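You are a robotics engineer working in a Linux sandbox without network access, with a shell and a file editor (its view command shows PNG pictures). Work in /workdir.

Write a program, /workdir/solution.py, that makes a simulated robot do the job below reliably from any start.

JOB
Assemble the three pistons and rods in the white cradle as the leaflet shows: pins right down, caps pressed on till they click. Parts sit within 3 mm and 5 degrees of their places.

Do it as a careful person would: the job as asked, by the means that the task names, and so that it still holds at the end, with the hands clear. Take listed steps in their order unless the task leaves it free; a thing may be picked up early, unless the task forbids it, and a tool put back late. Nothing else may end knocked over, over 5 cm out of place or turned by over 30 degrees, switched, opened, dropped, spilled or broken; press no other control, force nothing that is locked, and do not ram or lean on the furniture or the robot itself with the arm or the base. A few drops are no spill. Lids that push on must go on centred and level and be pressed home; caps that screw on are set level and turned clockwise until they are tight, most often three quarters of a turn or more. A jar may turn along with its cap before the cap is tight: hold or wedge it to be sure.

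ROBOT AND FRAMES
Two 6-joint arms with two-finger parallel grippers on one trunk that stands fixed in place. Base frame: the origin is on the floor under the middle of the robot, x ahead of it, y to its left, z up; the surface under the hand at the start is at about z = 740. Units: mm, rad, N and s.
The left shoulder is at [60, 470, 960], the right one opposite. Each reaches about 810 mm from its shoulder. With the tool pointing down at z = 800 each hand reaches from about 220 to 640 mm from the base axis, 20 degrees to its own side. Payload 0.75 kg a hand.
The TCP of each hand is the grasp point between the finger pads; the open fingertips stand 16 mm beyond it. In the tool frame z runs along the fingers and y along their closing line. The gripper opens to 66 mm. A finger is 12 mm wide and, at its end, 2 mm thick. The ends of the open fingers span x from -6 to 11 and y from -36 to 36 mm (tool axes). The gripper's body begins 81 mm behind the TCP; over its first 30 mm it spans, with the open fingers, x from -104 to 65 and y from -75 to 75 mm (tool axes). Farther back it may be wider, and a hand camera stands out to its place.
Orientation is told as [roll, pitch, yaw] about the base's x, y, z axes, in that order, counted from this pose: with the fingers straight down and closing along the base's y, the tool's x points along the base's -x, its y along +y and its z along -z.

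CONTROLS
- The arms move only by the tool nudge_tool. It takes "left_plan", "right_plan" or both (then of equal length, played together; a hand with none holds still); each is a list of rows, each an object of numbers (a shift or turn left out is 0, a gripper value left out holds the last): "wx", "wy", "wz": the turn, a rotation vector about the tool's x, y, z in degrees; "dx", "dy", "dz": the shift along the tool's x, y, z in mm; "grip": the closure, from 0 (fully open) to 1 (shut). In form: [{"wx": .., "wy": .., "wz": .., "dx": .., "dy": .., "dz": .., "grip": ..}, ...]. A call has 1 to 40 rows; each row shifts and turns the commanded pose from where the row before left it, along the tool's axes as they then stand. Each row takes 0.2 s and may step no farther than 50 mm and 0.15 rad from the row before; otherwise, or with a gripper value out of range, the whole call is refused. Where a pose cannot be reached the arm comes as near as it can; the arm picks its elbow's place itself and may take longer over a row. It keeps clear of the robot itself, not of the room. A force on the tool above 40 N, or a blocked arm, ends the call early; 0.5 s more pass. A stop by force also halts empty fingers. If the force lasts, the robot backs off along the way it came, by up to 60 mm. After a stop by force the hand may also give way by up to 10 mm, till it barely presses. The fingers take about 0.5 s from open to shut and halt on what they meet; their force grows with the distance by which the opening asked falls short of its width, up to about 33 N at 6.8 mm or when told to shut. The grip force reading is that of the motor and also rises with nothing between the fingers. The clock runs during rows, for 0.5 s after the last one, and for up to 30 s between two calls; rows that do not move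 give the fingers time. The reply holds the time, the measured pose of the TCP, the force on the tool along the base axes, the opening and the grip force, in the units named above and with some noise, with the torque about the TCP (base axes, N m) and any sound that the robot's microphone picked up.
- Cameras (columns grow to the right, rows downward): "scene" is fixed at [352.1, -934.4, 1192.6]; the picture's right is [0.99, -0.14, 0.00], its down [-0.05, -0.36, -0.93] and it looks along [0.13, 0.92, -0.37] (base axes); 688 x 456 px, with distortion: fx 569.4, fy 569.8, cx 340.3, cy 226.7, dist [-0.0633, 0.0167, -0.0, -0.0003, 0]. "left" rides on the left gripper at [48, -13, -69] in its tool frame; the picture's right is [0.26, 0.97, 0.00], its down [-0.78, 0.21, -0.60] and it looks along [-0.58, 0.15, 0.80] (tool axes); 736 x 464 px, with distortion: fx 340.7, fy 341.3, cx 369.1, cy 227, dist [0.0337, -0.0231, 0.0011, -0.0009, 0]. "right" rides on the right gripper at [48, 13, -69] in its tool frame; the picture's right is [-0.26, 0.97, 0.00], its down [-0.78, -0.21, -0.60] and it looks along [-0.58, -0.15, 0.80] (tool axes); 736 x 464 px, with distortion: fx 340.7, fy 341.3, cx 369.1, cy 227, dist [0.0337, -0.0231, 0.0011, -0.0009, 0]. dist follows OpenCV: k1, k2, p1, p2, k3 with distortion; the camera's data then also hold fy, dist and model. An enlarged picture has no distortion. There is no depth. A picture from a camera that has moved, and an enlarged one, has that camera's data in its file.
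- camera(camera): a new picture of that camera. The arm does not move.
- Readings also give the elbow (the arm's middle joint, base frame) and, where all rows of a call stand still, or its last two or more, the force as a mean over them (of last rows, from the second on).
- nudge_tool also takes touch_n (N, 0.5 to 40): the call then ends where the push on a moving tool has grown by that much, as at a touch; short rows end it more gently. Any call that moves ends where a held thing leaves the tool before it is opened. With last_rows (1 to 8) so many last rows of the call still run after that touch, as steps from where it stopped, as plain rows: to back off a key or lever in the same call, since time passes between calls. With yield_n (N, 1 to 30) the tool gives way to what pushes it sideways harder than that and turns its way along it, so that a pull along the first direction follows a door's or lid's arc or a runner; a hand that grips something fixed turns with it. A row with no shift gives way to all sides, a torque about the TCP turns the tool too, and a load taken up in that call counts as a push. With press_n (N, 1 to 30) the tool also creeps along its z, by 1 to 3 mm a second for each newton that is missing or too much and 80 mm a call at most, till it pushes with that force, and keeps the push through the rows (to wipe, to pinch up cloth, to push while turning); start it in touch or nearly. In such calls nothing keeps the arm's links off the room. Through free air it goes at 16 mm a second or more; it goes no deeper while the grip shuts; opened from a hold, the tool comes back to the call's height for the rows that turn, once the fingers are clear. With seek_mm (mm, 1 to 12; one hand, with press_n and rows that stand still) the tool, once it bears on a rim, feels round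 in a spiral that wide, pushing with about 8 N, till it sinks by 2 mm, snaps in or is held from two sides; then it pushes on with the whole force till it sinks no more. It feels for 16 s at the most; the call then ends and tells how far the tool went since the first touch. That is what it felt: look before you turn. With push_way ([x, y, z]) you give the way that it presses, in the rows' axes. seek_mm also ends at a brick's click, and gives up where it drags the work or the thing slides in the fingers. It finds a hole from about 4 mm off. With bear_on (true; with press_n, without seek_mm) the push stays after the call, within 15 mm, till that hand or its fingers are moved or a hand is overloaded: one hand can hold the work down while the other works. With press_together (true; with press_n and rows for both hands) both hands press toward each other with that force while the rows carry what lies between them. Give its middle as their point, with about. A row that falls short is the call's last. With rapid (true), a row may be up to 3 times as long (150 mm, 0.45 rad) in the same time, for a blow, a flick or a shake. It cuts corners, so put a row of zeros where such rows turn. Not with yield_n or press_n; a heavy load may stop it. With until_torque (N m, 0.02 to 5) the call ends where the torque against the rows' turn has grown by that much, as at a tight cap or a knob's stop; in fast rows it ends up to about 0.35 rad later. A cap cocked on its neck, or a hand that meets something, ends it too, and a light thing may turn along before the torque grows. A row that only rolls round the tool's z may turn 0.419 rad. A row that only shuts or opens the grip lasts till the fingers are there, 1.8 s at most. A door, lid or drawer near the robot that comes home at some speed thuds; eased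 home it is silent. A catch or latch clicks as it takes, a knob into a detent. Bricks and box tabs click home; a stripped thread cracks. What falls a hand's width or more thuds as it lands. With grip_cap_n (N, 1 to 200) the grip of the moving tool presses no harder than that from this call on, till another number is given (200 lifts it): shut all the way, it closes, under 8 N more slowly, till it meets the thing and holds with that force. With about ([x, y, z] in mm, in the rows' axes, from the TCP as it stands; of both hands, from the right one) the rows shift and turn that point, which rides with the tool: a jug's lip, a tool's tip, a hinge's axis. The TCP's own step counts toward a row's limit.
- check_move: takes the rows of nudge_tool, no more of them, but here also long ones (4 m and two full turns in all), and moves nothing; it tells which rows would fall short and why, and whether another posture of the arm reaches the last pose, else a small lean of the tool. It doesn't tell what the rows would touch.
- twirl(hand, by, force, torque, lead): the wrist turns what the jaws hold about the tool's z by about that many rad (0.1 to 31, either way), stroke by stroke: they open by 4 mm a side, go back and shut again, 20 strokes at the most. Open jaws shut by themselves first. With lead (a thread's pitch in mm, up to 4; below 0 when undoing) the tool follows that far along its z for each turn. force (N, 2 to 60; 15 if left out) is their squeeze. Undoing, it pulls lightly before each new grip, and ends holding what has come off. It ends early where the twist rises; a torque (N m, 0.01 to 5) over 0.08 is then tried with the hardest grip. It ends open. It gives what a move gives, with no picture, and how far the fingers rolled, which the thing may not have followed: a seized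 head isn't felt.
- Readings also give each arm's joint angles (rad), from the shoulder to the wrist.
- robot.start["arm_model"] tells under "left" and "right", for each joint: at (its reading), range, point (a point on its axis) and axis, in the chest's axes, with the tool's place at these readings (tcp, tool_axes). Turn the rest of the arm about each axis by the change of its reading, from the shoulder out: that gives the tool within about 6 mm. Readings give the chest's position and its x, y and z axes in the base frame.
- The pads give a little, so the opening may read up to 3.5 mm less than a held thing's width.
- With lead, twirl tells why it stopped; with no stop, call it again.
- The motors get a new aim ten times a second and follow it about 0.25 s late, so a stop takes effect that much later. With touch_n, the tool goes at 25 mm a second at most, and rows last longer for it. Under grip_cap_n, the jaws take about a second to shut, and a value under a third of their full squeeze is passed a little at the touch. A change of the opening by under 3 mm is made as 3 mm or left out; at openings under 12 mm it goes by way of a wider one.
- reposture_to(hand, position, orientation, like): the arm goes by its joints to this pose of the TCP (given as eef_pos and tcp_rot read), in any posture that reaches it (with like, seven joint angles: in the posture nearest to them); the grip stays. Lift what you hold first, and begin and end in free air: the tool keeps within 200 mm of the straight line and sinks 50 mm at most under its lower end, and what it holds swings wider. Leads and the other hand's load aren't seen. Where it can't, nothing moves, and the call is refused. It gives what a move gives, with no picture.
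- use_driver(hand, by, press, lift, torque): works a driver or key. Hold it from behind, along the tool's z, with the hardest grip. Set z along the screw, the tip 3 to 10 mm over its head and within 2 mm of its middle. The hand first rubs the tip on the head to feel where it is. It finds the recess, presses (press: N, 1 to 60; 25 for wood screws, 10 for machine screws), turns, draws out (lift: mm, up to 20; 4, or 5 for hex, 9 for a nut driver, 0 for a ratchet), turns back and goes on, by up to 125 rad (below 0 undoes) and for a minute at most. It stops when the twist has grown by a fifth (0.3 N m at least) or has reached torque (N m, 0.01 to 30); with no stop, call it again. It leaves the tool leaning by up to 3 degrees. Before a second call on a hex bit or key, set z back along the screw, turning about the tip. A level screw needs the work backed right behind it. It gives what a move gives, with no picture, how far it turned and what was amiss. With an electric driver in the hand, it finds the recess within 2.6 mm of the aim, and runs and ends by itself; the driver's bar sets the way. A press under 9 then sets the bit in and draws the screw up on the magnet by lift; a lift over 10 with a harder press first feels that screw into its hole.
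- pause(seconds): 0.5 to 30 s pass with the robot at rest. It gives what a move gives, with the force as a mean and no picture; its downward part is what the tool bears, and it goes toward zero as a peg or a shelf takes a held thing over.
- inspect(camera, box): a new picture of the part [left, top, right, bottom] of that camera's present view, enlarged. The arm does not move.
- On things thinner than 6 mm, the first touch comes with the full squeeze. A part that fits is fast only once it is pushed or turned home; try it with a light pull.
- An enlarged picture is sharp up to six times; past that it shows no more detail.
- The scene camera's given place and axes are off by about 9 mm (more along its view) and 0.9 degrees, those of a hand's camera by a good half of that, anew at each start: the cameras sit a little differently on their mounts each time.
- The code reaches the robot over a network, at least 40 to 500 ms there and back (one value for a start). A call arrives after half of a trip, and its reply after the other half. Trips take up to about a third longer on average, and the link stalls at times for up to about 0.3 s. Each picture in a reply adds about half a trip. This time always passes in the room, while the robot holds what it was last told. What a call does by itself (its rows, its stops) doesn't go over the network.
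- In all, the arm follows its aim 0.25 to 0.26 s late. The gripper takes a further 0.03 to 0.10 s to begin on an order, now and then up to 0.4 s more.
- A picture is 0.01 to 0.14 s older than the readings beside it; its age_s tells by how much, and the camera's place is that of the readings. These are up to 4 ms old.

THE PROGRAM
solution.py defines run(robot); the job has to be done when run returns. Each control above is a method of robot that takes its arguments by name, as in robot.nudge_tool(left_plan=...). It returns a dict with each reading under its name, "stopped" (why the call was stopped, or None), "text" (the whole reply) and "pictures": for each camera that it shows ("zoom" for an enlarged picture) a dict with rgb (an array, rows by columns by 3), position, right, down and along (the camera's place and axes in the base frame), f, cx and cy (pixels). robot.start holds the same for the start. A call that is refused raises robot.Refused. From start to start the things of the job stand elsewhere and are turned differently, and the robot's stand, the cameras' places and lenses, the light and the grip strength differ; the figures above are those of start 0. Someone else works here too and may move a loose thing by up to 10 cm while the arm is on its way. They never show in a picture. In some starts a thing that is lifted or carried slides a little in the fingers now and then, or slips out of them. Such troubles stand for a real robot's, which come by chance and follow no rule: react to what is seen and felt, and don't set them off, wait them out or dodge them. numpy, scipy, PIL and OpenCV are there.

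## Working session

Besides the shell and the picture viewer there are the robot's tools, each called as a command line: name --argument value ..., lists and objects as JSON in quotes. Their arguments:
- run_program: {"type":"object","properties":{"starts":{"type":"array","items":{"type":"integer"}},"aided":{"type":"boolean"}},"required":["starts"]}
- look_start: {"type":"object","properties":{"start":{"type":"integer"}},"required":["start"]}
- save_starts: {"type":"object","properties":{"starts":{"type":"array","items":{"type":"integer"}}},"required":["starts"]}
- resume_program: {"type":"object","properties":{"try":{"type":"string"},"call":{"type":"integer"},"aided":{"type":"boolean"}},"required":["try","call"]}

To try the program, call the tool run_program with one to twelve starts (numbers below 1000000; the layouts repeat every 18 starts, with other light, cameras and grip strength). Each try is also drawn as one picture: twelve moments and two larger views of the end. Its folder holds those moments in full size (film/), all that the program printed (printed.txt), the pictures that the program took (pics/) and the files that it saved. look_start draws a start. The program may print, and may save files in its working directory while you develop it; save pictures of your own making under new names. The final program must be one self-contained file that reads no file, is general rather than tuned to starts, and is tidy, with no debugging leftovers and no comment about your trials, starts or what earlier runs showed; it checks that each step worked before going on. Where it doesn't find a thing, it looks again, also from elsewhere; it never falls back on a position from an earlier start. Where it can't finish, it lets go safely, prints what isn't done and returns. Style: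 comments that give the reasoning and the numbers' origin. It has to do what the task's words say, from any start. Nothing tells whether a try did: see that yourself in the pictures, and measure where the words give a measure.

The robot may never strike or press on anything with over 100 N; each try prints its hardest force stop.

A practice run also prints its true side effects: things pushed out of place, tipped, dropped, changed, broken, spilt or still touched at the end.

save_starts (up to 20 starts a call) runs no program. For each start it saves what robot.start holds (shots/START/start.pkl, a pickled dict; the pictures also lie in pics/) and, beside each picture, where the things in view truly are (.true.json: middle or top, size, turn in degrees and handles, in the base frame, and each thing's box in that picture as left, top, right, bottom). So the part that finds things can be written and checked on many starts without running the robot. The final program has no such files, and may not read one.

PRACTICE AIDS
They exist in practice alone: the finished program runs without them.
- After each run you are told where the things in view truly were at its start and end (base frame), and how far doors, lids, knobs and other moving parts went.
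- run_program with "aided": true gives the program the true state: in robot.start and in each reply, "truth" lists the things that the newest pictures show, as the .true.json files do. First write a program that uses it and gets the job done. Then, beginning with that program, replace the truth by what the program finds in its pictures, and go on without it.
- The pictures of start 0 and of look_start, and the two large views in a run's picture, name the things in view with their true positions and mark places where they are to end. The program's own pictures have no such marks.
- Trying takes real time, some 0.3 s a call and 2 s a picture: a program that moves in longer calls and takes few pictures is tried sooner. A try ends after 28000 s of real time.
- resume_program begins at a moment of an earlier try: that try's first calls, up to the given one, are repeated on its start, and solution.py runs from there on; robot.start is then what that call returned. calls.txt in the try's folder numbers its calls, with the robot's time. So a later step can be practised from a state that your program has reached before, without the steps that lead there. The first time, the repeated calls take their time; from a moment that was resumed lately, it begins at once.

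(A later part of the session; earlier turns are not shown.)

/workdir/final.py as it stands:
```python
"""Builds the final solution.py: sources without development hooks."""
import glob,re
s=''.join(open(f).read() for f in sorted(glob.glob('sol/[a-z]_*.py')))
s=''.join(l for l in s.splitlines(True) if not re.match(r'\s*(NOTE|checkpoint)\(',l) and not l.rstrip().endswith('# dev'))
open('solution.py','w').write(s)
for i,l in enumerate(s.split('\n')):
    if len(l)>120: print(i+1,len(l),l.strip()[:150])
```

```bash
cd /workdir && cp -r sol sol_bak7 && python3 final.py && python3 -c "import solution" && wc solution.py && sed -n 1,400p solution.py
```

```text
  2078  14740 109392 solution.py
"""Assembles three pistons and rods in the white cradle, in the leaflet's order: pistons, rods, pins, caps.

The fits are about a millimetre wide, and the arms' readings are off by many times that. So each arm first calibrates
itself on the cradle, and everything is then measured by fitting shapes to the edges in the hand cameras' pictures:
before a grasp, in the fingers, over its place, and after it is let go. The next step is always chosen from where the
parts were last seen, so one that has slipped, fallen or been moved is found and taken up again.

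Units are mm, rad and N. Poses are in the base frame unless it is said otherwise.
"""
import collections
import contextlib
import itertools

import cv2
import numpy as np
from scipy.linalg import block_diag
from scipy.spatial.transform import Rotation

# ---------------------------------------------------------------------------------------------------------------- poses
# A pose is a 4 x 4 matrix; a twist is a shift (mm) and a rotation vector (rad) in a pose's own axes.

DOWN = np.diag([-1.0, 1.0, -1.0])       # the tool's axes at roll = pitch = yaw = 0
TABLE = 740.0


def unit(v):
    return v / max(np.linalg.norm(v), 1e-9)


def rotv(v):
    return cv2.Rodrigues(np.array(v, float))[0]


def logr(R):
    return Rotation.from_matrix(R).as_rotvec()


def rx(a):
    return rotv([a, 0, 0])


def ry(a):
    return rotv([0, a, 0])


def rz(a):
    return rotv([0, 0, a])


def pose(R=None, p=(0, 0, 0)):
    T = np.eye(4)
    if R is not None:
        T[:3, :3] = R
    T[:3, 3] = p
    return T


def shift(x=0.0, y=0.0, z=0.0):
    return pose(None, (x, y, z))


def inv(T):
    return pose(T[:3, :3].T, -T[:3, :3].T @ T[:3, 3])


def apply(T, P):
    return np.asarray(P, float) @ T[:3, :3].T + T[:3, 3]


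def twist(x):
    return pose(rotv(x[3:]), x[:3])


def gap(A, B):
    """The twist that takes pose A to pose B."""
    D = inv(A) @ B
    return np.r_[D[:3, 3], logr(D[:3, :3])]


def distance(A, B):
    """Between two poses; a turn counts as a shift at 300 mm from its axis."""
    return np.linalg.norm(gap(A, B) * spread(1, 300))


def adjoint(T):
    """Turns a twist in the axes of T into the same motion in the axes that T is given in."""
    R = T[:3, :3]
    return np.block([[R, np.cross(T[:3, 3], R.T).T], [np.zeros((3, 3)), R]])


def heading(T):
    return np.arctan2(T[1, 0], T[0, 0])


def lean(azimuth, tilt):
    """Tool axes with the fingers tilted from straight down towards an azimuth, the camera on the low side."""
    return rz(azimuth) @ ry(-tilt) @ DOWN


def ramp(value, lo, hi):
    return np.clip((value - lo) / (hi - lo), 0, 1)


def spread(mm, rad):
    """Standard deviations of a twist; each of the two may be one number or three."""
    return np.r_[np.broadcast_to(mm, 3), np.broadcast_to(rad, 3)].astype(float)


def lying(T, across, up, tilt, yaw):
    """The covariance, in its own axes, of a pose that is held in height and tilt by what it lies on."""
    R = np.kron(np.eye(2), T[:3, :3])
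    return R.T @ np.diag(spread((across, across, up), (tilt, tilt, yaw)) ** 2) @ R


# ----------------------------------------------------------------------------------------------------------- kinematics
# Lengths and the bend of the upper arm follow from the joints' points in robot.start["arm_model"].
# Joint vectors leave out the third reading, which belongs to no joint.

UPPER, BEND, FORE, HAND = 305.85, 0.19595, 300.0, 199.7
SIDE = {"left": 1, "right": -1}
FLANGE = np.array([[0.0, 0, 1], [0, 1, 0], [-1, 0, 0]])


def shoulder(side):
    return np.array([60.0, 470.0 * side, 960.0])


def chain(side, q):
    """The tool's pose, and each joint's axis and a point on it."""
    waist = rz(-side * q[0])
    elbow = shoulder(side) + waist @ ry(q[1] + BEND)[:, 2] * UPPER
    fore = waist @ ry(q[1] + q[2] - np.pi / 2)
    wrist = elbow + fore[:, 0] * FORE
    hand = fore @ rx(-side * q[3]) @ ry(q[4])
    axes = np.array([-side * waist[:, 2], waist[:, 1], waist[:, 1], -side * fore[:, 0], hand[:, 1], -side * hand[:, 0]])
    points = np.array([shoulder(side), shoulder(side), elbow, wrist, wrist, wrist])
    return pose(hand @ rx(-side * q[5]) @ FLANGE, wrist + hand[:, 0] * HAND), axes, points


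def forward(side, q):
    return chain(side, q)[0]


def jacobian(side, q, point):
    """Shift of a point on the tool and turn of the tool (base axes) for each joint's radian."""
    _, axes, points = chain(side, q)
    return np.c_[np.cross(axes, point - points), axes].T


def backward(side, T):
    """Joint angles for a tool pose, or a stack of them, elbow up; out of reach, the elbow comes out straight."""
    x, y, z = (T[..., :3, 3] - T[..., :3, 2] * HAND - shoulder(side)).T
    azimuth = np.arctan2(y, x)
    elbow = np.arccos(np.clip((x * x + y * y + z * z - UPPER ** 2 - FORE ** 2) / (2 * UPPER * FORE), -1, 1))
    upper = np.arctan2(np.hypot(x, y), z) - np.arctan2(FORE * np.sin(elbow), UPPER + FORE * np.cos(elbow))
    ca, sa, cp, sp = np.cos(azimuth), np.sin(azimuth), np.sin(upper + elbow), -np.cos(upper + elbow)
    fore = np.array([[cp * ca, cp * sa, -sp], [-sa, ca, 0 * ca], [sp * ca, sp * sa, cp]])
    M = np.einsum("ij...,...jk->ik...", fore, T[..., :3, :3] @ FLANGE.T)
    return np.array([-side * azimuth, upper - BEND, elbow + BEND, -side * np.arctan2(M[1, 0], -M[2, 0]),
                     np.arccos(np.clip(M[0, 0], -1, 1)), -side * np.arctan2(M[0, 1], M[0, 2])]).T


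# --------------------------------------------------------------------------------------------------------------- shapes
# A solid is (corners, outward triangles, material of each triangle).

WOOD, WHITE, GREEN, IRON, COPPER, SHINY, BLACK, BROWN, FINGER = range(9)


def fan(P):
    """Triangles that fill a plane polygon, found by cutting off its ears."""
    P = P - P.mean(0)
    normal = np.cross(P, np.roll(P, -1, 0)).sum(0)

    def turn(a, b, c):
        return np.cross(b - a, c - a) @ normal

    left, done = list(range(len(P))), []
    while len(left) > 3:
        for k in range(len(left)):
            ear = [left[k - 1], left[k], left[(k + 1) % len(left)]]
            a, b, c = P[ear]
            Q = P[[i for i in left if i not in ear]]
            if turn(a, b, c) > 1e-9 and not ((turn(a, b, Q) > 0) & (turn(b, c, Q) > 0) & (turn(c, a, Q) > 0)).any():
                break
        done.append(ear)
        del left[k]
    return done + [left]


def loft(rings, stuff, hollow=False):
    """The skin through rings of points: with two lids or, if hollow, closing on itself. stuff may go by band."""
    rings = np.array(rings, float)
    m, n = rings.shape[:2]
    bands = np.broadcast_to(stuff, m if hollow else m - 1)
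    F = []
    for j, i in itertools.product(range(len(bands)), range(n)):
        a, b, c, d = j * n + i, j * n + (i + 1) % n, (j + 1) % m * n + (i + 1) % n, (j + 1) % m * n + i
        F += [[a, b, c], [a, c, d]]
    if not hollow:
        F += [t[::-1] for t in fan(rings[0])] + [[i + (m - 1) * n for i in t] for t in fan(rings[-1])]
    V, F = rings.reshape(-1, 3), np.array(F)
    skin = np.repeat(bands, 2 * n)
    return V, (F if np.linalg.det(V[F]).sum() > 0 else F[:, ::-1]), np.r_[skin, [bands[0]] * (len(F) - len(skin))]


def laid(outline, axis, value):
    """A plane outline in space, square to an axis."""
    return np.insert(np.array(outline, float), axis, value, axis=1)


def prism(outline, axis, lo, hi, stuff):
    return loft([laid(outline, axis, lo), laid(outline, axis, hi)], stuff)


def box(x0, x1, y0, y1, z0, z1, stuff):
    return prism([(x0, y0), (x1, y0), (x1, y1), (x0, y1)], 2, z0, z1, stuff)


def arc(radius, first=0.0, last=360.0, n=32, centre=(0, 0)):
    """Points on a circle, between two angles in degrees."""
    a = np.radians(np.linspace(first, last, n, endpoint=abs(last - first) < 360))
    return radius * np.c_[np.cos(a), np.sin(a)] + centre


def lathe(profile, axis, stuff, centre=(0, 0), n=32, hollow=False):
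    """A profile of (radius, height) turned about an axis."""
    return loft([laid(arc(r, n=n, centre=centre), axis, h) for r, h in profile], stuff, hollow)


def moved(solids, by=(0, 0, 0), flip=(1, 1, 1)):
    return [(V * flip + by, F if np.prod(flip) > 0 else F[:, ::-1], stuff) for V, F, stuff in solids]


def paired(solids, axis=1):
    """The solids and their mirror images."""
    return solids + moved(solids, flip=1 - 2 * np.eye(3)[axis])


class Model:
    """A shape with what the pictures and the clearance checks need: triangles, edges, boxes and skin points."""

    def __init__(self, solids):
        self.tris = np.concatenate([V[F] for V, F, _ in solids])
        self.stuff = np.concatenate([stuff for _, _, stuff in solids]).astype(int)
        self.boxes = np.array([(V.min(0), V.max(0)) for V, _, _ in solids])
        normal = np.cross(self.tris[:, 1] - self.tris[:, 0], self.tris[:, 2] - self.tris[:, 0])
        self.normal = normal / (np.linalg.norm(normal, axis=1, keepdims=True) + 1e-12)
        ends, faces, first = [], [], 0
        for V, F, _ in solids:
            owner = {(f[k - 1], f[k]): first + i for i, f in enumerate(F) for k in range(3)}
            ends += [V[[a, b]] for a, b in owner if a < b]
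            faces += [(i, owner[b, a]) for (a, b), i in owner.items() if a < b]
            first += len(F)
        ends, faces = np.array(ends), np.array(faces)
        bend = (self.normal[faces[:, 0]] * self.normal[faces[:, 1]]).sum(1)
        painted = self.stuff[faces[:, 0]] != self.stuff[faces[:, 1]]
        # Edges are cut into pieces of at most 5 mm, so that a piece is either seen or not.
        kept = np.flatnonzero((bend < 0.9995) | painted)
        count = np.ceil(np.linalg.norm(ends[kept, 1] - ends[kept, 0], axis=1) / 5 + 1e-9).astype(int)
        edge = np.repeat(kept, count)
        self.piece = (ends[edge, 1] - ends[edge, 0]) / np.repeat(count, count)[:, None]
        self.start = ends[edge, 0] + self.piece * np.concatenate([np.arange(c) for c in count])[:, None]
        self.flanks = self.normal[faces[edge]]
        self.sharp = ((bend < 0.85) | painted)[edge]
        skin = np.r_[self.tris.reshape(-1, 3), self.start, self.tris.mean(1)]
        self.skin = skin[np.unique(np.round(skin / 3), axis=0, return_index=True)[1]]
        self.middle = (self.boxes[:, 0].min(0) + self.boxes[:, 1].max(0)) / 2
        self.radius = np.linalg.norm(self.skin - self.middle, axis=1).max()


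class Body:
    """A model at a pose in the base frame."""

    def __init__(self, model, at):
        self.model, self.pose = model, at

    @property
    def middle(self):
        return apply(self.pose, self.model.middle)

    def distance(self, points, most=1000.0):
        """From each of these points to the model's boxes, up to most; below zero inside one."""
        P, (lo, hi) = apply(inv(self.pose), points), self.model.boxes.transpose(1, 0, 2)
        near = ((P > lo.min(0) - most) & (P < hi.max(0) + most)).all(-1)
        out = np.maximum(lo - P[near][:, None], P[near][:, None] - hi)
        least = np.full(near.shape, float(most))
        least[near] = (np.linalg.norm(np.maximum(out, 0), axis=2) + np.minimum(out.max(2), 0)).min(1, initial=most)
        return least


# ----------------------------------------------------------------------------------------------------------- the things
# All sizes are in mm and were measured in enlarged pictures, by fitting these shapes to them.
# Cradle axes: x along the lanes, 0 where they end at the seats; y = 0 on the middle lane; z = 0 on the table.

PITCH = 90.0        # from lane to lane
LANE = 28.06        # height of a lane's top
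AXIS = 37.7         # height of a seated piston's axis
FLAT = 19.8         # from the piston's axis to its flats
POCKET = 9.55       # from the piston's axis to the floor and the roof of the pocket that takes the rod's eye
BORE = 22.0         # from the piston's skirt end to its pin hole
HALF = 8.3          # half the thickness of rod and cap
SPAN = 105.3        # from the rod's split face to its eye


def seat(foot, stuff):
    """The trough and the end stop that hold a piston, as they stand on the cradle."""
    half = [(36, foot), (36, 28.4), (30.8, 28.4), (21.4, 17.5)]
    return [prism(half + [(-y, z) for y, z in half[::-1]], 0, 0.3, 33, stuff),
            prism([(53.2, foot), (62.8, foot), (62.8, 31.4), (56, 31.4), (53.2, 26)], 1, -20, 20, stuff)]


def cradle_model():
    """A bolted green plate with three lanes. Each has low lips that guide rod and cap, and ends in a seat."""
    lip = prism([(28.46, LANE - 1), (32, LANE - 1), (32, LANE + 3.4), (30.4, LANE + 3.4), (28.46, LANE + 0.5)],
                0, -163.2, -55.5, WHITE)
    lane = [box(-163.2, 0, -32, 32, 7, LANE, WHITE)] + paired([lip]) + seat(7, WHITE)
    bolts = [lathe([(6, 7), (5, 11)], 2, BLACK, (x, 45), 12) for x in (-153.2, 55.9)]
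    plate = box(-168.4, 67.2, -134.8, 134.8, 0, 7, GREEN)
    return Model([plate] + lane + paired(moved(lane, (0, PITCH, 0)) + bolts))


def piston_model():
    """x along the axis, from the skirt end to the crown; z up the pin hole, from the clip that stops the pin."""
    wide = np.sqrt(29 ** 2 - FLAT ** 2)
    corners = np.array([(0, -wide), (34.6, -wide), (34.6, wide), (0, wide)]) - (BORE, 0)
    a = np.sort(np.r_[np.linspace(-np.pi, np.pi, 24, endpoint=False) + 0.01, np.arctan2(corners[:, 1], corners[:, 0])])
    way = np.c_[np.cos(a), np.sin(a)]
    rim = way * (np.where(way > 0, corners[2], corners[0]) / way).min(1, keepdims=True) + (BORE, 0)
    hole = way * 8.1 + (BORE, 0)
    wall = loft([laid(rim, 2, POCKET), laid(rim, 2, FLAT), laid(hole, 2, FLAT), laid(hole, 2, POCKET)], SHINY, True)
    end = np.degrees(np.arcsin(FLAT / 29))
    cheek = prism(np.r_[arc(29, -end, end, 9), [(21, FLAT), (21, -FLAT)]], 0, 0, 34.6, SHINY)
    bands = [34.6] + [37.55 + 4.78 * i + w for i in range(3) for w in (0, 1.4)] + [51.7]
    crown = lathe([(29, x) for x in bands], 0, [SHINY, BLACK] * 3 + [SHINY])
    clip = lathe([(8.1, -FLAT + 0.3), (8.1, -18), (6, -18), (6, -FLAT + 0.3)], 2, IRON, (BORE, 0), 16, True)
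    return Model(paired([wall], 2) + paired([cheek]) + [crown, clip])


def half_bearing(boss):
    """Half of the big end with its shell; x from the split face into the metal."""
    end = np.degrees(np.arcsin(boss / 23.5))
    iron = np.r_[[(27.25, 0), (27.25, boss)], arc(23.5, end, 180 - end, 11), [(-27.25, boss), (-27.25, 0)],
                 arc(16.7, 180, 0, 15)]
    shell = np.r_[arc(16.7, 0, 180, 15), arc(15.5, 180, 0, 15)]
    return [prism(iron[:, ::-1], 2, -8.1, 8.1, IRON), prism(shell[:, ::-1], 2, -HALF, HALF, COPPER)]


def rod_model():
    """x from the split face to the eye."""
    shank = prism([(19, -10.1), (SPAN - 10, -7.2), (SPAN - 10, 7.2), (19, 10.1)], 2, -5.4, 5.4, IRON)
    eye = lathe([(11.6, -8), (11.6, 8), (8.2, 8), (8.2, -8)], 2, IRON, (SPAN, 0), 24, True)
    stud = lathe([(1.8, -21.1), (2.8, -19.9), (2.8, 1)], 0, IRON, (21.65, 0), 12)
    return Model(half_bearing(13.4) + [shank, eye] + paired([stud]))


def finger_solids(opening):
    """Tool axes. The fingers toe in by 5.6 degrees, so that only their ends are the opening apart."""
    side = np.array([(-0.7, 15.6), (9.1, 15.6), (18, -27.3), (20.1, -37.8), (27.6, -45.6), (30.5, -52), (28, -59),
                     (20, -63), (-20, -63), (-26, -55), (-21.9, -43.9)])
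    inner, outer = laid(side, 1, 0.098 * (15.6 - side[:, 1])), laid(side, 1, 2.2 + 0.416 * (15.6 - side[:, 1]))
    outer[:, 1] = np.minimum(outer[:, 1], 25)
    return paired(moved([loft([inner, outer], FINGER), box(-22, 20, 7, 24, -81, -62, FINGER)], (0, opening / 2, 0)))


def hand_model(side, opening):
    """Fingers, rail, motor, the plate on the back, and the camera on its stalk."""
    camera = prism([(65.5, -79.5), (56.5, -67.3), (44.3, -76.5), (53.5, -88.7)], 1, -10, 10, FINGER)
    hand = Model(finger_solids(opening) + moved([camera, box(0, 55, -5, 5, -95, -85, FINGER)], (0, -14 * side, 0))
                 + [box(-30, 24, -75, 75, -111, -81, FINGER), box(-45, 35, -35, 35, -210, -111, FINGER),
                    prism([(-30, -111), (-58, -85), (-111, -85), (-111, -124), (-30, -150)], 1, -30, 30, FINGER)])
    # Away from the fingers' ends, a skin point every 12 mm is enough, as nothing on the table is thinner.
    cells = np.where(hand.skin[:, 2:] > -20, hand.skin, 12 * np.round(hand.skin / 12))
    hand.skin = hand.skin[np.unique(cells, axis=0, return_index=True)[1]]
    return hand


CRADLE, PISTON, ROD = cradle_model(), piston_model(), rod_model()
CAP = Model(moved(half_bearing(13.1), flip=(-1, 1, 1)))     # x = 0 on the split face, the metal behind it
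PIN = Model([lathe([(4, -19), (6.3, -19), (7.5, -17.8), (7.5, 17.8), (6.3, 19), (4, 19)], 2,
                   [SHINY] * 5 + [BLACK], n=24, hollow=True)])
# A piston's or pin's share of its rack, in the part's own axes.
PISTON_RACK = Model(moved(seat(5, BROWN) + [box(-6, 68, -45, 45, -2, 5, BROWN)], (0, 0, -AXIS)))
PIN_RACK = Model([box(-13, 13, -40, 40, -23, -5, BROWN)])
# The robot's trunk, with the 25 mm that the arms keep from it.
TRUNK = Body(Model([box(-150, 195, -600, 600, 0, 860, FINGER)]), np.eye(4))
# The leaflet leans back at about 50 degrees, just behind the cradle.
LEAFLET, LEAFLET_PLACE = Model([box(0, 350, -260, 260, -4, 0, WHITE)]), pose(ry(-0.9), (80, -10, 0))


# ------------------------------------------------------------------------------------------------------- fitting shapes
# Everything is measured by laying a model's edges on the edges in a picture.

class View:
    """A picture without distortion."""

    def __init__(self, picture):
        self.rgb = np.asarray(picture["rgb"], np.float32)
        self.f, self.centre = float(picture["f"]), np.array([picture["cx"], picture["cy"]], float)
        self.size = np.array(self.rgb.shape[1::-1])
        self.blurs = {}
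```

```bash
cd /workdir && sed -n 400,900p solution.py
```

```text
        self.blurs = {}

    def project(self, P):
        return self.f * P[..., :2] / np.maximum(P[..., 2:], 1.0) + self.centre

    def rays(self, uv):
        return np.c_[(uv - self.centre) / self.f, np.ones(len(uv))]

    def grid(self):
        """Every third pixel: colours by row and column, and their places as one list."""
        rgb = self.blurred(1)[::3, ::3]
        return rgb, 3.0 * np.indices(rgb.shape[:2]).reshape(2, -1).T[:, ::-1]

    def inside(self, uv, margin=3):
        return ((uv > margin) & (uv < self.size - 1 - margin)).all(-1)

    def blurred(self, stride):
        if stride not in self.blurs:
            self.blurs[stride] = cv2.GaussianBlur(self.rgb, (0, 0), 0.8 * stride)
        return self.blurs[stride]

    def sample(self, uv, stride):
        u, v = np.moveaxis(uv.astype(np.float32), -1, 0)
        return cv2.remap(self.blurred(stride), u, v, cv2.INTER_LINEAR, borderMode=cv2.BORDER_REPLICATE)


class Shot:
    """The views from one place of a camera, and the fingers that stand in them."""

    def __init__(self, at, views, fingers):
        self.pose, self.views, self.fingers = at, views, fingers

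    def placed(self, bodies):
        """The bodies as (model, pose in the camera's axes); the fingers come last."""
        return [(b.model, inv(self.pose) @ b.pose) for b in bodies] + [self.fingers]

    def ring(self, at, radius):
        """Points of a circle round a pose's z axis, in the camera's axes."""
        return apply(inv(self.pose) @ at, laid(arc(radius), 2, 0))

    def tone(self, at, radius):
        """The logarithms of the colours along such a circle."""
        view = self.views[-1]
        return np.log(view.sample(view.project(self.ring(at, radius))[None], 1)[0] + 7)


def cast(placed, rays):
    """Depth, material, normal and index of what each ray meets first; where it meets nothing, the table."""
    n = len(rays)
    depth, stuff, normal, owner = np.full(n, 1e4), np.full(n, WOOD), np.zeros((n, 3)), np.full(n, -1)
    ways = rays / np.linalg.norm(rays, axis=1, keepdims=True)
    for k, (model, T) in enumerate(placed):
        mine = np.flatnonzero(np.linalg.norm(np.cross(ways, apply(T, model.middle)), axis=1) < model.radius)
        if not len(mine):
            continue
        P, N = apply(T, model.tris), model.normal @ T[:3, :3].T
        off = (N * P[:, 0]).sum(1)
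        facing = np.flatnonzero((off < 0) & (P[..., 2].max(1) > 1))
        walls = np.cross(np.roll(P[facing], 1, 1), P[facing]).astype(np.float32)
        R = rays[mine].astype(np.float32)
        r, t = np.nonzero((R @ walls[:, 0].T <= 0) & (R @ walls[:, 1].T <= 0) & (R @ walls[:, 2].T <= 0))
        r, t = mine[r], facing[t]
        z = off[t] / np.minimum((rays[r] * N[t]).sum(1), -1e-9)
        order = np.argsort(-z)
        order = order[z[order] < depth[r[order]]]
        r, t = r[order], t[order]
        depth[r], stuff[r], normal[r], owner[r] = z[order], model.stuff[t], N[t], k
    return depth, stuff, normal, owner


class Outline:
    """Points on those edges of placed[k] that show in a view, with the material on either side."""

    def __init__(self, view, placed, k, most=400):
        model, T = placed[k]
        A, B = apply(T, model.start), apply(T, model.start + model.piece)
        front = np.einsum("ij,ikj->ik", inv(T)[:3, 3] - model.start, model.flanks) > 0
        ua, ub = view.project(A), view.project(B)
        drawn = ((front[:, 0] != front[:, 1]) | (model.sharp & front[:, 0])) & (A[:, 2] > 15)
        length = np.linalg.norm(ub - ua, axis=1) * drawn * (view.inside(ua) | view.inside(ub))
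        run = np.cumsum(length)
        step = max(3.0, run[-1] / (2 * most))
        marks = np.arange(step / 2, run[-1], step)
        i = np.searchsorted(run, marks)
        P = model.start[i] + model.piece[i] * (1 - (run[i] - marks) / length[i])[:, None]
        uv, z = view.project(apply(T, P)), apply(T, P)[:, 2]
        across = (ub - ua)[i][:, ::-1] * (1, -1) / length[i][:, None]
        hits = cast(placed, view.rays(np.r_[uv, uv - across, uv + across]))
        depth, stuff, normal, owner = (a.reshape(3, len(P), *a.shape[1:]) for a in hits)
        # Where two solids of a model meet flush there is nothing to see.
        flush = ((stuff[1] == stuff[2]) & ((normal[1] * normal[2]).sum(1) > 0.85)
                 & (np.abs(depth[1] - depth[2]) < 2 + 8 * z / view.f))
        seen = view.inside(uv, 6) & (depth[0] > z - 0.4) & (owner[1:] == k).any(0) & ~flush
        self.points, self.across, self.stuff = P[seen], across[seen], stuff[1:, seen].T
        self.border = (owner[1] != owner[2])[seen]
        self.shown = seen.sum() * step * np.median(z) / view.f if seen.any() else 0.0     # mm of edge


def likeness(rgb, stuff):
    """How well colours suit materials, 0 to 1; by hue wherever light and exposure may change."""
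    total = rgb.sum(-1) + 12
    warm, green = (rgb[..., 0] - rgb[..., 2]) / total, (rgb[..., 1] - rgb[..., 0]) / total
    grey = ramp(warm, 0.22, 0.15) * ramp(green, -0.12, -0.06)
    table = {WOOD: ramp(total, 60, 140) * (0.5 + 0.5 * ramp(warm, 0.06, 0.12)), WHITE: grey * ramp(total, 150, 250),
             GREEN: ramp(green, 0.02, 0.08), IRON: 0.3 + 0.7 * grey, COPPER: ramp(warm, 0.02, 0.15),
             SHINY: np.ones_like(warm), BLACK: ramp(total, 520, 350), BROWN: ramp(warm, 0.08, 0.16),
             FINGER: ramp(total, 360, 260)}
    return np.choose(np.broadcast_to(stuff, warm.shape), [table[k] for k in sorted(table)])


def colour_steps():
    """For each pair of materials, the way that the colour goes from one to the other; zero where it's not sure."""
    usual = {WOOD: (190, 140, 95), WHITE: (230, 222, 195), GREEN: (55, 120, 95), IRON: (90, 86, 88),
             COPPER: (170, 95, 40), BLACK: (25, 22, 20), BROWN: (105, 62, 38), FINGER: (35, 30, 25)}
    steps = np.zeros((9, 9, 3))
    for a, b in itertools.product(usual, repeat=2):
        steps[a, b] = np.subtract(usual[b], usual[a])
    for warm in (WOOD, BROWN, COPPER):      # iron may shine brighter than these, but never warmer
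        steps[IRON, warm], steps[warm, IRON] = (1, 0, -1), (-1, 0, 1)
    for dark in (BLACK, FINGER):
        steps[dark, SHINY], steps[SHINY, dark] = 1, -1
    return steps


STEPS = colour_steps()


def match(view, outline, uv, sigma):
    """For each outline point, how many pixels across it the likeliest edge lies, and its worth from 0 to 1."""
    stride = 1 if sigma < 4 else 2 if sigma < 10 else 4
    reach = int(np.ceil(2.5 * sigma / stride)) + 2
    offsets = np.arange(-reach - 3, reach + 4) * stride
    line = uv[:, None] + offsets[None, :, None] * outline.across[:, None]
    I = view.sample(line, stride)
    slope = (I[:, 4:-2] - I[:, 2:-4]) / 2
    a, b = outline.stuff.T
    strength = np.linalg.norm(slope, axis=2) * ((slope * STEPS[a, b][:, None]).sum(2) >= 0)
    suits = likeness(I[:, :-6], a[:, None]) * likeness(I[:, 6:], b[:, None]) * view.inside(line[:, 3:-3])
    lo, mid, hi = strength[:, :-2], strength[:, 1:-1], strength[:, 2:]
    # The grain of the pictures gives slopes of up to about 2.5 grey levels a pixel.
    worth = ((mid >= lo) & (mid > hi) & (mid > 2.5)) * mid / (mid + 8) * suits[:, 1:-1]
    offsets = offsets[4:-4]
    i, j = np.arange(len(uv)), np.argmax(worth * np.exp(-0.5 * (offsets / (sigma + 0.5)) ** 2), 1)
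    peak = 0.5 * (lo - hi)[i, j] / np.minimum((lo - 2 * mid + hi)[i, j], -1e-6)
    return offsets[j] + stride * np.clip(peak, -0.5, 0.5), worth[i, j]


class Fit:
    """Moves a camera and bodies till the modelled edges lie on the pictured ones.

    loose: {shot or body: how far off it may be, as a spread or covariance in its own axes}; marks: bodies that
    stay, but whose edges hold the camera; scene: all bodies, for what hides what; reach: how far off the edges may
    lie, in mm. Afterwards, by body: share (of its visible edges that were found) and shown (mm of them); by shot or
    body: doubt (the covariance of its pose). A right pose has a share of 0.6 to 0.9, as some edges have no contrast;
    a wrong one finds about 0.35 by chance.
    """

    def __init__(self, shot, loose, marks, scene, reach):
        self.slot = {item: slice(6 * i, 6 * i + 6) for i, item in enumerate(loose)}
        first = {item: item.pose for item in loose}
        prior = np.linalg.inv(block_diag(*(c if c.ndim == 2 else np.diag(c ** 2) for c in loose.values())))
        traced = [b for b in scene if b in loose or b in marks]
        # The search narrows by a third each round, to the 0.2 mm by which the models' sharp edges are off.
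        rounds = int(np.log(reach / 0.2) / 0.4) + 3
        for n in range(rounds):
            if n in (0, rounds // 2, rounds - 2):
                outlines = [(shot, view, body, Outline(view, shot.placed(scene), scene.index(body)))
                            for view in shot.views for body in traced]
                outlines = [o for o in outlines if len(o[3].points) >= 5]
            rows = [self.rows(*o, max(0.2, reach * np.exp(-0.4 * n))) for o in outlines]
            J, r, worth = (np.concatenate(a) for a in zip(*rows, (np.zeros((0, len(prior))), [], [])))
            off, x = np.concatenate([gap(first[item], item.pose) for item in loose]), np.zeros(len(prior))
            for _ in range(5):
                # Wrong matches lose their weight; ten neighbouring points count as one measurement.
                weight = worth / (1 + 2 * (r - J @ x) ** 2) ** 2 / 10
                info = J.T @ (J * weight[:, None])
                x = np.linalg.solve(info + prior, J.T @ (weight * r) - prior @ off)
            for item in loose:
                item.pose = item.pose @ twist(x[self.slot[item]])
        covariance = np.linalg.inv(info + prior)
        self.doubt = {item: covariance[s, s] for item, s in self.slot.items()}
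        self.shown, found = {b: 0.0 for b in traced}, {b: 0.0 for b in traced}
        for (_, _, body, outline), (J, r, worth) in zip(outlines, rows):
            self.shown[body] += outline.shown
            found[body] += outline.shown * np.mean((worth > 0.15) & (np.abs(r - J @ x) < 1.5))
        self.share = {b: found[b] / max(self.shown[b], 1e-9) for b in traced}

    def rows(self, shot, view, body, outline, reach):
        """One outline's equations, in units of the search's width."""
        T = inv(shot.pose) @ body.pose
        P, n = apply(T, outline.points), outline.across
        sigma = np.clip(reach * view.f / np.median(P[:, 2]), 0.8, 40)
        r, worth = match(view, outline, view.project(P), sigma)
        g = view.f / P[:, 2:] * np.c_[n, -(n * P[:, :2]).sum(1) / P[:, 2]]
        J = np.zeros((len(P), 6 * len(self.slot)))
        if shot in self.slot:
            J[:, self.slot[shot]] = -np.c_[g, np.cross(P, g)]
        if body in self.slot:
            g = g @ T[:3, :3]
            J[:, self.slot[body]] = np.c_[g, np.cross(outline.points, g)]
        return J / sigma, r / sigma, worth


def search(shot, model, poses, reach, scene=(), keep=4, blur=1.2, heed=np.ones((1, 1))):
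    """Slides the model, at each of the poses, up to reach mm across the shot's last view; the best few poses.

    An edge counts for a place as far as it runs the same way as the model's edge, and against it where it
    crosses, so that clutter adds up to nothing. The picture is shrunk to pixels of a 40th of the model's radius, and
    its edges are smeared over blur of these, which has to be the more the rougher the poses are. heed is a map of
    how much the edges count.
    """
    view, others = shot.views[-1], shot.placed(scene)
    depth = apply(inv(shot.pose) @ poses[0], model.middle)[2]
    scale = np.clip(40 * depth / (view.f * model.radius), 0.02, 1)
    small = cv2.GaussianBlur(cv2.resize(view.rgb, None, fx=scale, fy=scale, interpolation=cv2.INTER_AREA), (0, 0), 0.7)
    slope = (cv2.Sobel(small, -1, 1, 0) + 1j * cv2.Sobel(small, -1, 0, 1)) / 8
    field = (slope ** 2).sum(2)
    field = field / (np.abs(field) + 60) * cv2.resize(heed, field.shape[::-1])
    m = int(reach * view.f * scale / max(depth, 20)) + 1
    field = np.pad(cv2.GaussianBlur(np.dstack([field.real, field.imag]).astype(np.float32), (0, 0), blur),
                   ((m + 1, m + 1), (m + 1, m + 1), (0, 0)))
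    found = []
    for T in poses:
        local = inv(shot.pose) @ T
        outline = Outline(view, [(model, local)] + others, 0, 150)
        if len(outline.points) < 15:
            continue
        uv = np.round((view.project(apply(local, outline.points)) + 0.5) * scale - 0.5).astype(int) + 1
        way = (outline.across @ (1, 1j)) ** 2 * np.where(outline.border, 1.0, 0.5)
        score = sum(field[v:v + 2 * m + 1, u:u + 2 * m + 1] @ np.float32([w.real, w.imag])
                    for (u, v), w in zip(uv, way))
        v, u = np.unravel_index(np.argmax(score), score.shape)
        middle = apply(local, model.middle)
        slide = np.array([u - m, v - m, 0]) / scale * middle[2] / view.f
        found.append((score[v, u] / np.sqrt(len(uv)), shot.pose @ shift(*slide) @ local))
    return [T for _, T in sorted(found, key=lambda f: -f[0])[:keep]]


# -------------------------------------------------------------------------------------------------------------- one arm

class Trouble(Exception):
    """A step went wrong in a way that a new look and a new try may mend."""


# By how much a joint comes to rest beside its aim (rad): sag, and friction against the way it last went. These are
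# the means of slow moves to and fro; each arm goes on to learn its own.
SAG = np.array([0, 22, 7, 0, 2, 0]) / 1000
FRICTION = np.array([5.5, 16, 7, 3, 2, 4]) / 1000
STIFFNESS = np.array([80, 250, 250, 45, 90, 30]) * 1000     # N mm a radian: the joints' torque over their lag in pushes
TIP = np.array([4.2, 0, 15.6])          # between the fingers' ends, in the tool's axes
CORNER = np.array([-0.7, 0, 15.6])      # of their ends, the one that leads when the camera is on the low side


def camera_pose(picture):
    axes = np.c_[picture["right"], picture["down"], picture["along"]]
    return pose(Rotation.from_matrix(axes).as_matrix(), picture["position"])


class Arm:
    """Takes and tells true poses: the readings are off by an angle at each joint, which calibrate() finds."""

    def __init__(self, cell, name):
        self.cell, self.name, self.side = cell, name, SIDE[name]
        self.lens = cell.robot.start["pictures"][name]
        self.mount = inv(self.read_pose()) @ camera_pose(self.lens)
        self.offset, self.way = np.zeros(6), np.zeros(6)    # way: in which each joint went last
        self.ahead = np.zeros(3)                            # by how much the tool has fallen short of its last steps
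        self.sag, self.friction = SAG.copy(), FRICTION.copy()
        self.load = self.hold = None                        # the part in the fingers, and its pose in the tool's axes
        self.aim = self.read_joints() - self.sag            # the commanded joint angles
        self.hands = {}

    def read(self, what):
        return self.cell.reading[f"{self.name}_{what}"]

    def read_pose(self):
        return pose(Rotation.from_euler("xyz", self.read("tcp_rot")).as_matrix() @ DOWN, self.read("eef_pos"))

    def read_joints(self):
        """From the pose, which reads ten times finer than the joints' own readings."""
        return backward(self.side, self.read_pose())

    @property
    def joints(self):
        return self.read_joints() + self.offset

    @property
    def tool(self):
        return forward(self.side, self.joints)

    @property
    def opening(self):
        return self.read("gripper_width")

    def hand(self, opening=None):
        """Models of the fingers alone and of the whole hand."""
        opening = round(2 * (self.opening if opening is None else opening)) / 2
        if opening not in self.hands:
            self.hands[opening] = Model(finger_solids(opening)), hand_model(self.side, opening)
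        return self.hands[opening]

    def body(self):
        return Body(self.hand()[1], self.tool)

    def ease(self, T):
        """How far (rad) the joints at this pose stay from their limits and from a straight elbow or wrist."""
        q = (backward(self.side, T) - self.offset).T
        elbow = q[2] + min(0, self.offset[2]) - BEND
        return np.min([elbow, q[4], 2.2 - q[4], 0.2 + 4 * (1.22 - q[1]), 2.2 - abs(q[3]), 3.05 - abs(q[5])], axis=0)

    # ----------------------------------------------------------------------------------------------------------- moving

    def take_up(self):
        """Sets the commanded pose outright to where the arm is; rows are only steps from it."""
        self.aim = self.read_joints() - self.sag
        self.way[:] = 0
        T = forward(self.side, self.aim)
        turn = Rotation.from_matrix(T[:3, :3] @ DOWN).as_euler("xyz")
        self.cell.call("reposture_to", hand=self.name, position=T[:3, 3].tolist(), orientation=turn.tolist())

    def send(self, aims, grip=None):
        """Commands these joint aims, one row each; steps that might be too long for a row are split."""
        aims = [q for a, b in zip([self.aim, *aims], aims)
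                for q in np.linspace(a, b, int(distance(*(forward(self.side, e) for e in (a, b))) / 40) + 2)[1:]]
        for first in range(0, len(aims), 40):
            batch = aims[first:first + 40]
            poses = [forward(self.side, q) for q in [self.aim, *batch]]
            steps = [gap(A, B) * spread(1, 180 / np.pi) for A, B in zip(poses, poses[1:])]
            rows = [dict(zip(("dx", "dy", "dz", "wx", "wy", "wz"), step.round(5).tolist())) for step in steps]
            if grip is not None:
                rows[0]["grip"] = float(grip)
            reply = self.cell.call("nudge_tool", **{self.name + "_plan": rows})
            stopped = reply["stopped"] or "out of reach" * ("out of reach" in reply["text"])
            self.aim = batch[-1]
            if self.load:
                self.load.pose = self.tool @ self.hold
            if stopped:
                self.take_up()
                raise Trouble(f"the {self.name} arm was stopped: {stopped}")

    def open_to(self, opening):
        self.send([self.aim], grip=1 - opening / 66)

    def bend(self, q, force, point):
        """By how much the joints' aims must lead for the tool to bear with a force at one of its points."""
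        return force @ jacobian(self.side, q, apply(forward(self.side, q), point))[:3] / STIFFNESS

    def neutral(self, q):
        """The aim at which the joints, with the load that they carry, would stay at q even without friction."""
        aim = q - self.offset - self.sag
        if self.load:
            aim = aim + self.bend(q, np.array([0, 0, self.load.kind.weight]), apply(self.hold, self.load.kind.centre))
        return aim

    def relax(self):
        """Takes all push off the tool, which then stays where it is when the fingers open."""
        neutral = self.neutral(self.joints)
        if (np.abs(self.aim - neutral) > self.friction + 0.01).any():
            self.send([neutral + np.clip(self.aim - neutral, -0.5 * self.friction, 0.5 * self.friction)])

    def follow(self, path, speed):
        """Goes through true joint vectors, at up to speed mm a row, easing in and out."""
        start = self.joints
        path = np.array([start, *path])
        poses = [forward(self.side, q) for q in path]
        legs = [distance(A, B) + 1e-6 for A, B in zip(poses, poses[1:])]
        run = np.r_[0, np.cumsum(legs)]
        n = int(np.ceil(1.6 * run[-1] / speed))
        marks = run[-1] * (1 - np.cos(np.pi * np.arange(n + 1) / n)) / 2
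        rows = np.array([np.interp(marks, run, column) for column in path.T]).T
        aims, self.ahead = [], np.zeros(3)
        for step, q in zip(np.diff(rows, axis=0), rows[1:]):
            self.way = np.clip(self.way + step / 0.001, -1, 1)
            aims.append(self.neutral(q) + self.way * self.friction)
        self.send(aims)
        # What the joints that went far enough fell short by tells their sag at this posture.
        moved_far = np.abs(path[-1] - path[max(0, len(path) - 4)]) > 0.02
        self.sag += 0.5 * moved_far * np.clip(self.joints - path[-1], -0.01, 0.01) * (SAG > 0.005)

    def line(self, A, B):
        """True joint vectors along the straight line from one tool pose to another."""
        x, n = gap(A, B), int(distance(A, B) / 10) + 1
        return [backward(self.side, A @ twist(x * i / n)) for i in range(1, n + 1)]

    def glide(self, goal, speed=12):
        self.follow(self.line(self.tool, goal), speed)

    @property
    def axes(self):
        """Outward along the arm, to the left of that, and up."""
        return rz(-self.side * self.joints[0])

    def step(self, by, turn=0.0, point=TIP):
        """Shifts the command along those axes, and turns it about the upright through a point of the tool.

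        Where the waist has to turn back, most of its play is added.
        """
        T = forward(self.side, self.aim)
        pivot = shift(*apply(T, point))
        T = shift(*self.axes @ by) @ pivot @ pose(rz(turn)) @ inv(pivot) @ T
        waist = backward(self.side, T)[0] - self.aim[0]
        way = np.sign(waist) if abs(waist) > 0.0005 else self.way[0]
        play = 0.75 * (way - self.way[0]) * self.friction[0] * np.linalg.norm(self.tool[:3, 3] - shoulder(self.side))
        self.way[0], before = way, apply(self.tool, point)
        self.send([backward(self.side, shift(*self.axes @ (0, -self.side * play, 0)) @ T)])
        self.ahead = self.ahead + by - (apply(self.tool, point) - before) @ self.axes

    def creep(self, goal, point=TIP, within=0.8, give=8.0, swing=0.03):
        """Takes a point of the tool straight to where a pose has it, in checked steps of 3 mm; gives what is left.

        The commanded turn takes effect in steps of about 8 mrad, which shake the fingers by a millimetre or two, so
        the heading is mended only where it is off by more than swing. Where the command has run ahead by give mm,
        the tool touches something, and goes no farther that way; give may have a number for each of the axes.
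        """
        def left():
            return (apply(goal, point) - apply(self.tool, point)) @ axes

        axes = self.axes
        whole = left()
        for _ in range(int(np.linalg.norm(whole) / 3) + 8):
            before = left()
            beyond = max(0, before @ unit(whole) - 3)
            miss = before - beyond * unit(whole)
            # Shoulder and elbow have 20 and 6 mm of play at the fingers: turning them back does more harm than good.
            way = np.sign([whole[0] + 3, -self.side * self.way[0], whole[2] - 3])
            due = (miss * way > within * np.array([0.5, 0.5, 1.2])) | (np.abs(miss) > (2.5, 1.2 * within, 4))
            due[:2] &= np.linalg.norm(miss[:2]) > within
            # A lead counts by the push that it makes, and the waist is the softest joint by far.
            due &= self.ahead * (1.2, 0.6, 1) * np.sign(miss) < give
            turn = logr((goal @ inv(self.tool))[:3, :3])[2]
            turn *= 0.7 * (abs(turn) > (swing if beyond else 2 * swing))
            if not (due.any() or turn and not beyond):
                break
            step = due * miss * (1.0 if beyond else 0.7)
            self.step(step, turn, point)
        return axes @ left()

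    def descend(self, goal, point=TIP, within=0.8, give=8.0, plumb=0):
        """Comes down on a pose steeply from the near side, so that no joint has to turn back on the last stretch.

        The tool arrives up to 6 mm aside. Where there is less room, it lines up first and goes the last plumb mm
        straight down.
        """
        axes, above = rz(-self.side * backward(self.side, goal)[0]), shift(z=plumb) @ goal
        side = np.sign((self.tool[:3, 3] - goal[:3, 3]) @ axes[:, 1] + 1e-9)
        far, near = (shift(*axes @ (-r, t * side, z)) @ above for r, t, z in ((8, 6, 18), (3, 2.5, 9)))
        self.follow(self.line(self.tool, far) + self.line(far, near), 12)
        if plumb:
            self.creep(shift(*-axes[:, 0]) @ above, point, 1.5, give)
        return self.creep(goal, point, within, give)

    def press(self, way, point, most, done):
        """Pushes along a way, harder by 2 N at each step, till the function done says so or the force is reached.

        The waist is several times softer at the fingers than the other joints, so merely aiming beyond the work
        would push askew: each joint's aim leads by what its own share of the force takes.
        """
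        start = self.tool
        for force in np.arange(2, most + 1, 2):
            if done():
                break
            gone = (apply(self.tool, point) - apply(start, point)) @ way
            q = backward(self.side, shift(*way * gone) @ start)
            lead = self.bend(q, force * way, point)
            if abs(lead[0]) > 0.1:
                # At 0.13 rad of lag the robot takes the arm for blocked, so a harder push runs more along the arm.
                aside = self.bend(q, np.cross((0, 0, 1), way), point)
                lead -= aside * (lead[0] - 0.1 * np.sign(lead[0])) / aside[0]
            self.send([self.neutral(q) + lead])
        self.way[:] = 0
        self.relax()

    # ---------------------------------------------------------------------------------------------------------- looking

    def shoot(self, *targets):
        """A view for each target (a place and how many mm across it), or else the whole view."""
        camera, lens = self.tool @ self.mount, self.lens
        size = np.array(lens["rgb"].shape[1::-1])
        boxes = []
        for place, across in targets or [(apply(camera, (0, 0, 1)), 9)]:
            P = apply(inv(camera), place)
            # Enlarging shows more detail up to six times.
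            half = size / 2 * np.clip(across * lens["f"] / max(P[2], 1) / size[1], 1 / 6, 1)
            middle = np.clip(lens["f"] * P[:2] / max(P[2], 1) + (lens["cx"], lens["cy"]), half, size - half)
            box = [int(v) for v in (*(middle - half), *(middle + half))]
            if box not in boxes:
                boxes.append(box)
        views = [View(self.cell.call("inspect", camera=self.name, box=box)["pictures"]["zoom"]) for box in boxes]
        return Shot(camera, views, (self.hand()[0], inv(self.mount)))

    def sight(self, target, azimuth, tilt, away):
        """The tool pose that shows a place in the upper part of the picture, which the fingers leave free."""
        R = lean(azimuth, tilt)
        ray = self.mount[:3, :3] @ (0, -0.34, 0.94)
        return pose(R, target - R @ (self.mount[:3, 3] + away * ray))

    def slant(self, at):
        """The angle between the camera's line of sight to a pose and that pose's z axis."""
        return np.arccos(abs(unit((inv(at) @ self.tool @ self.mount)[:3, 3])[2]))

    def bearing(self, place):
```

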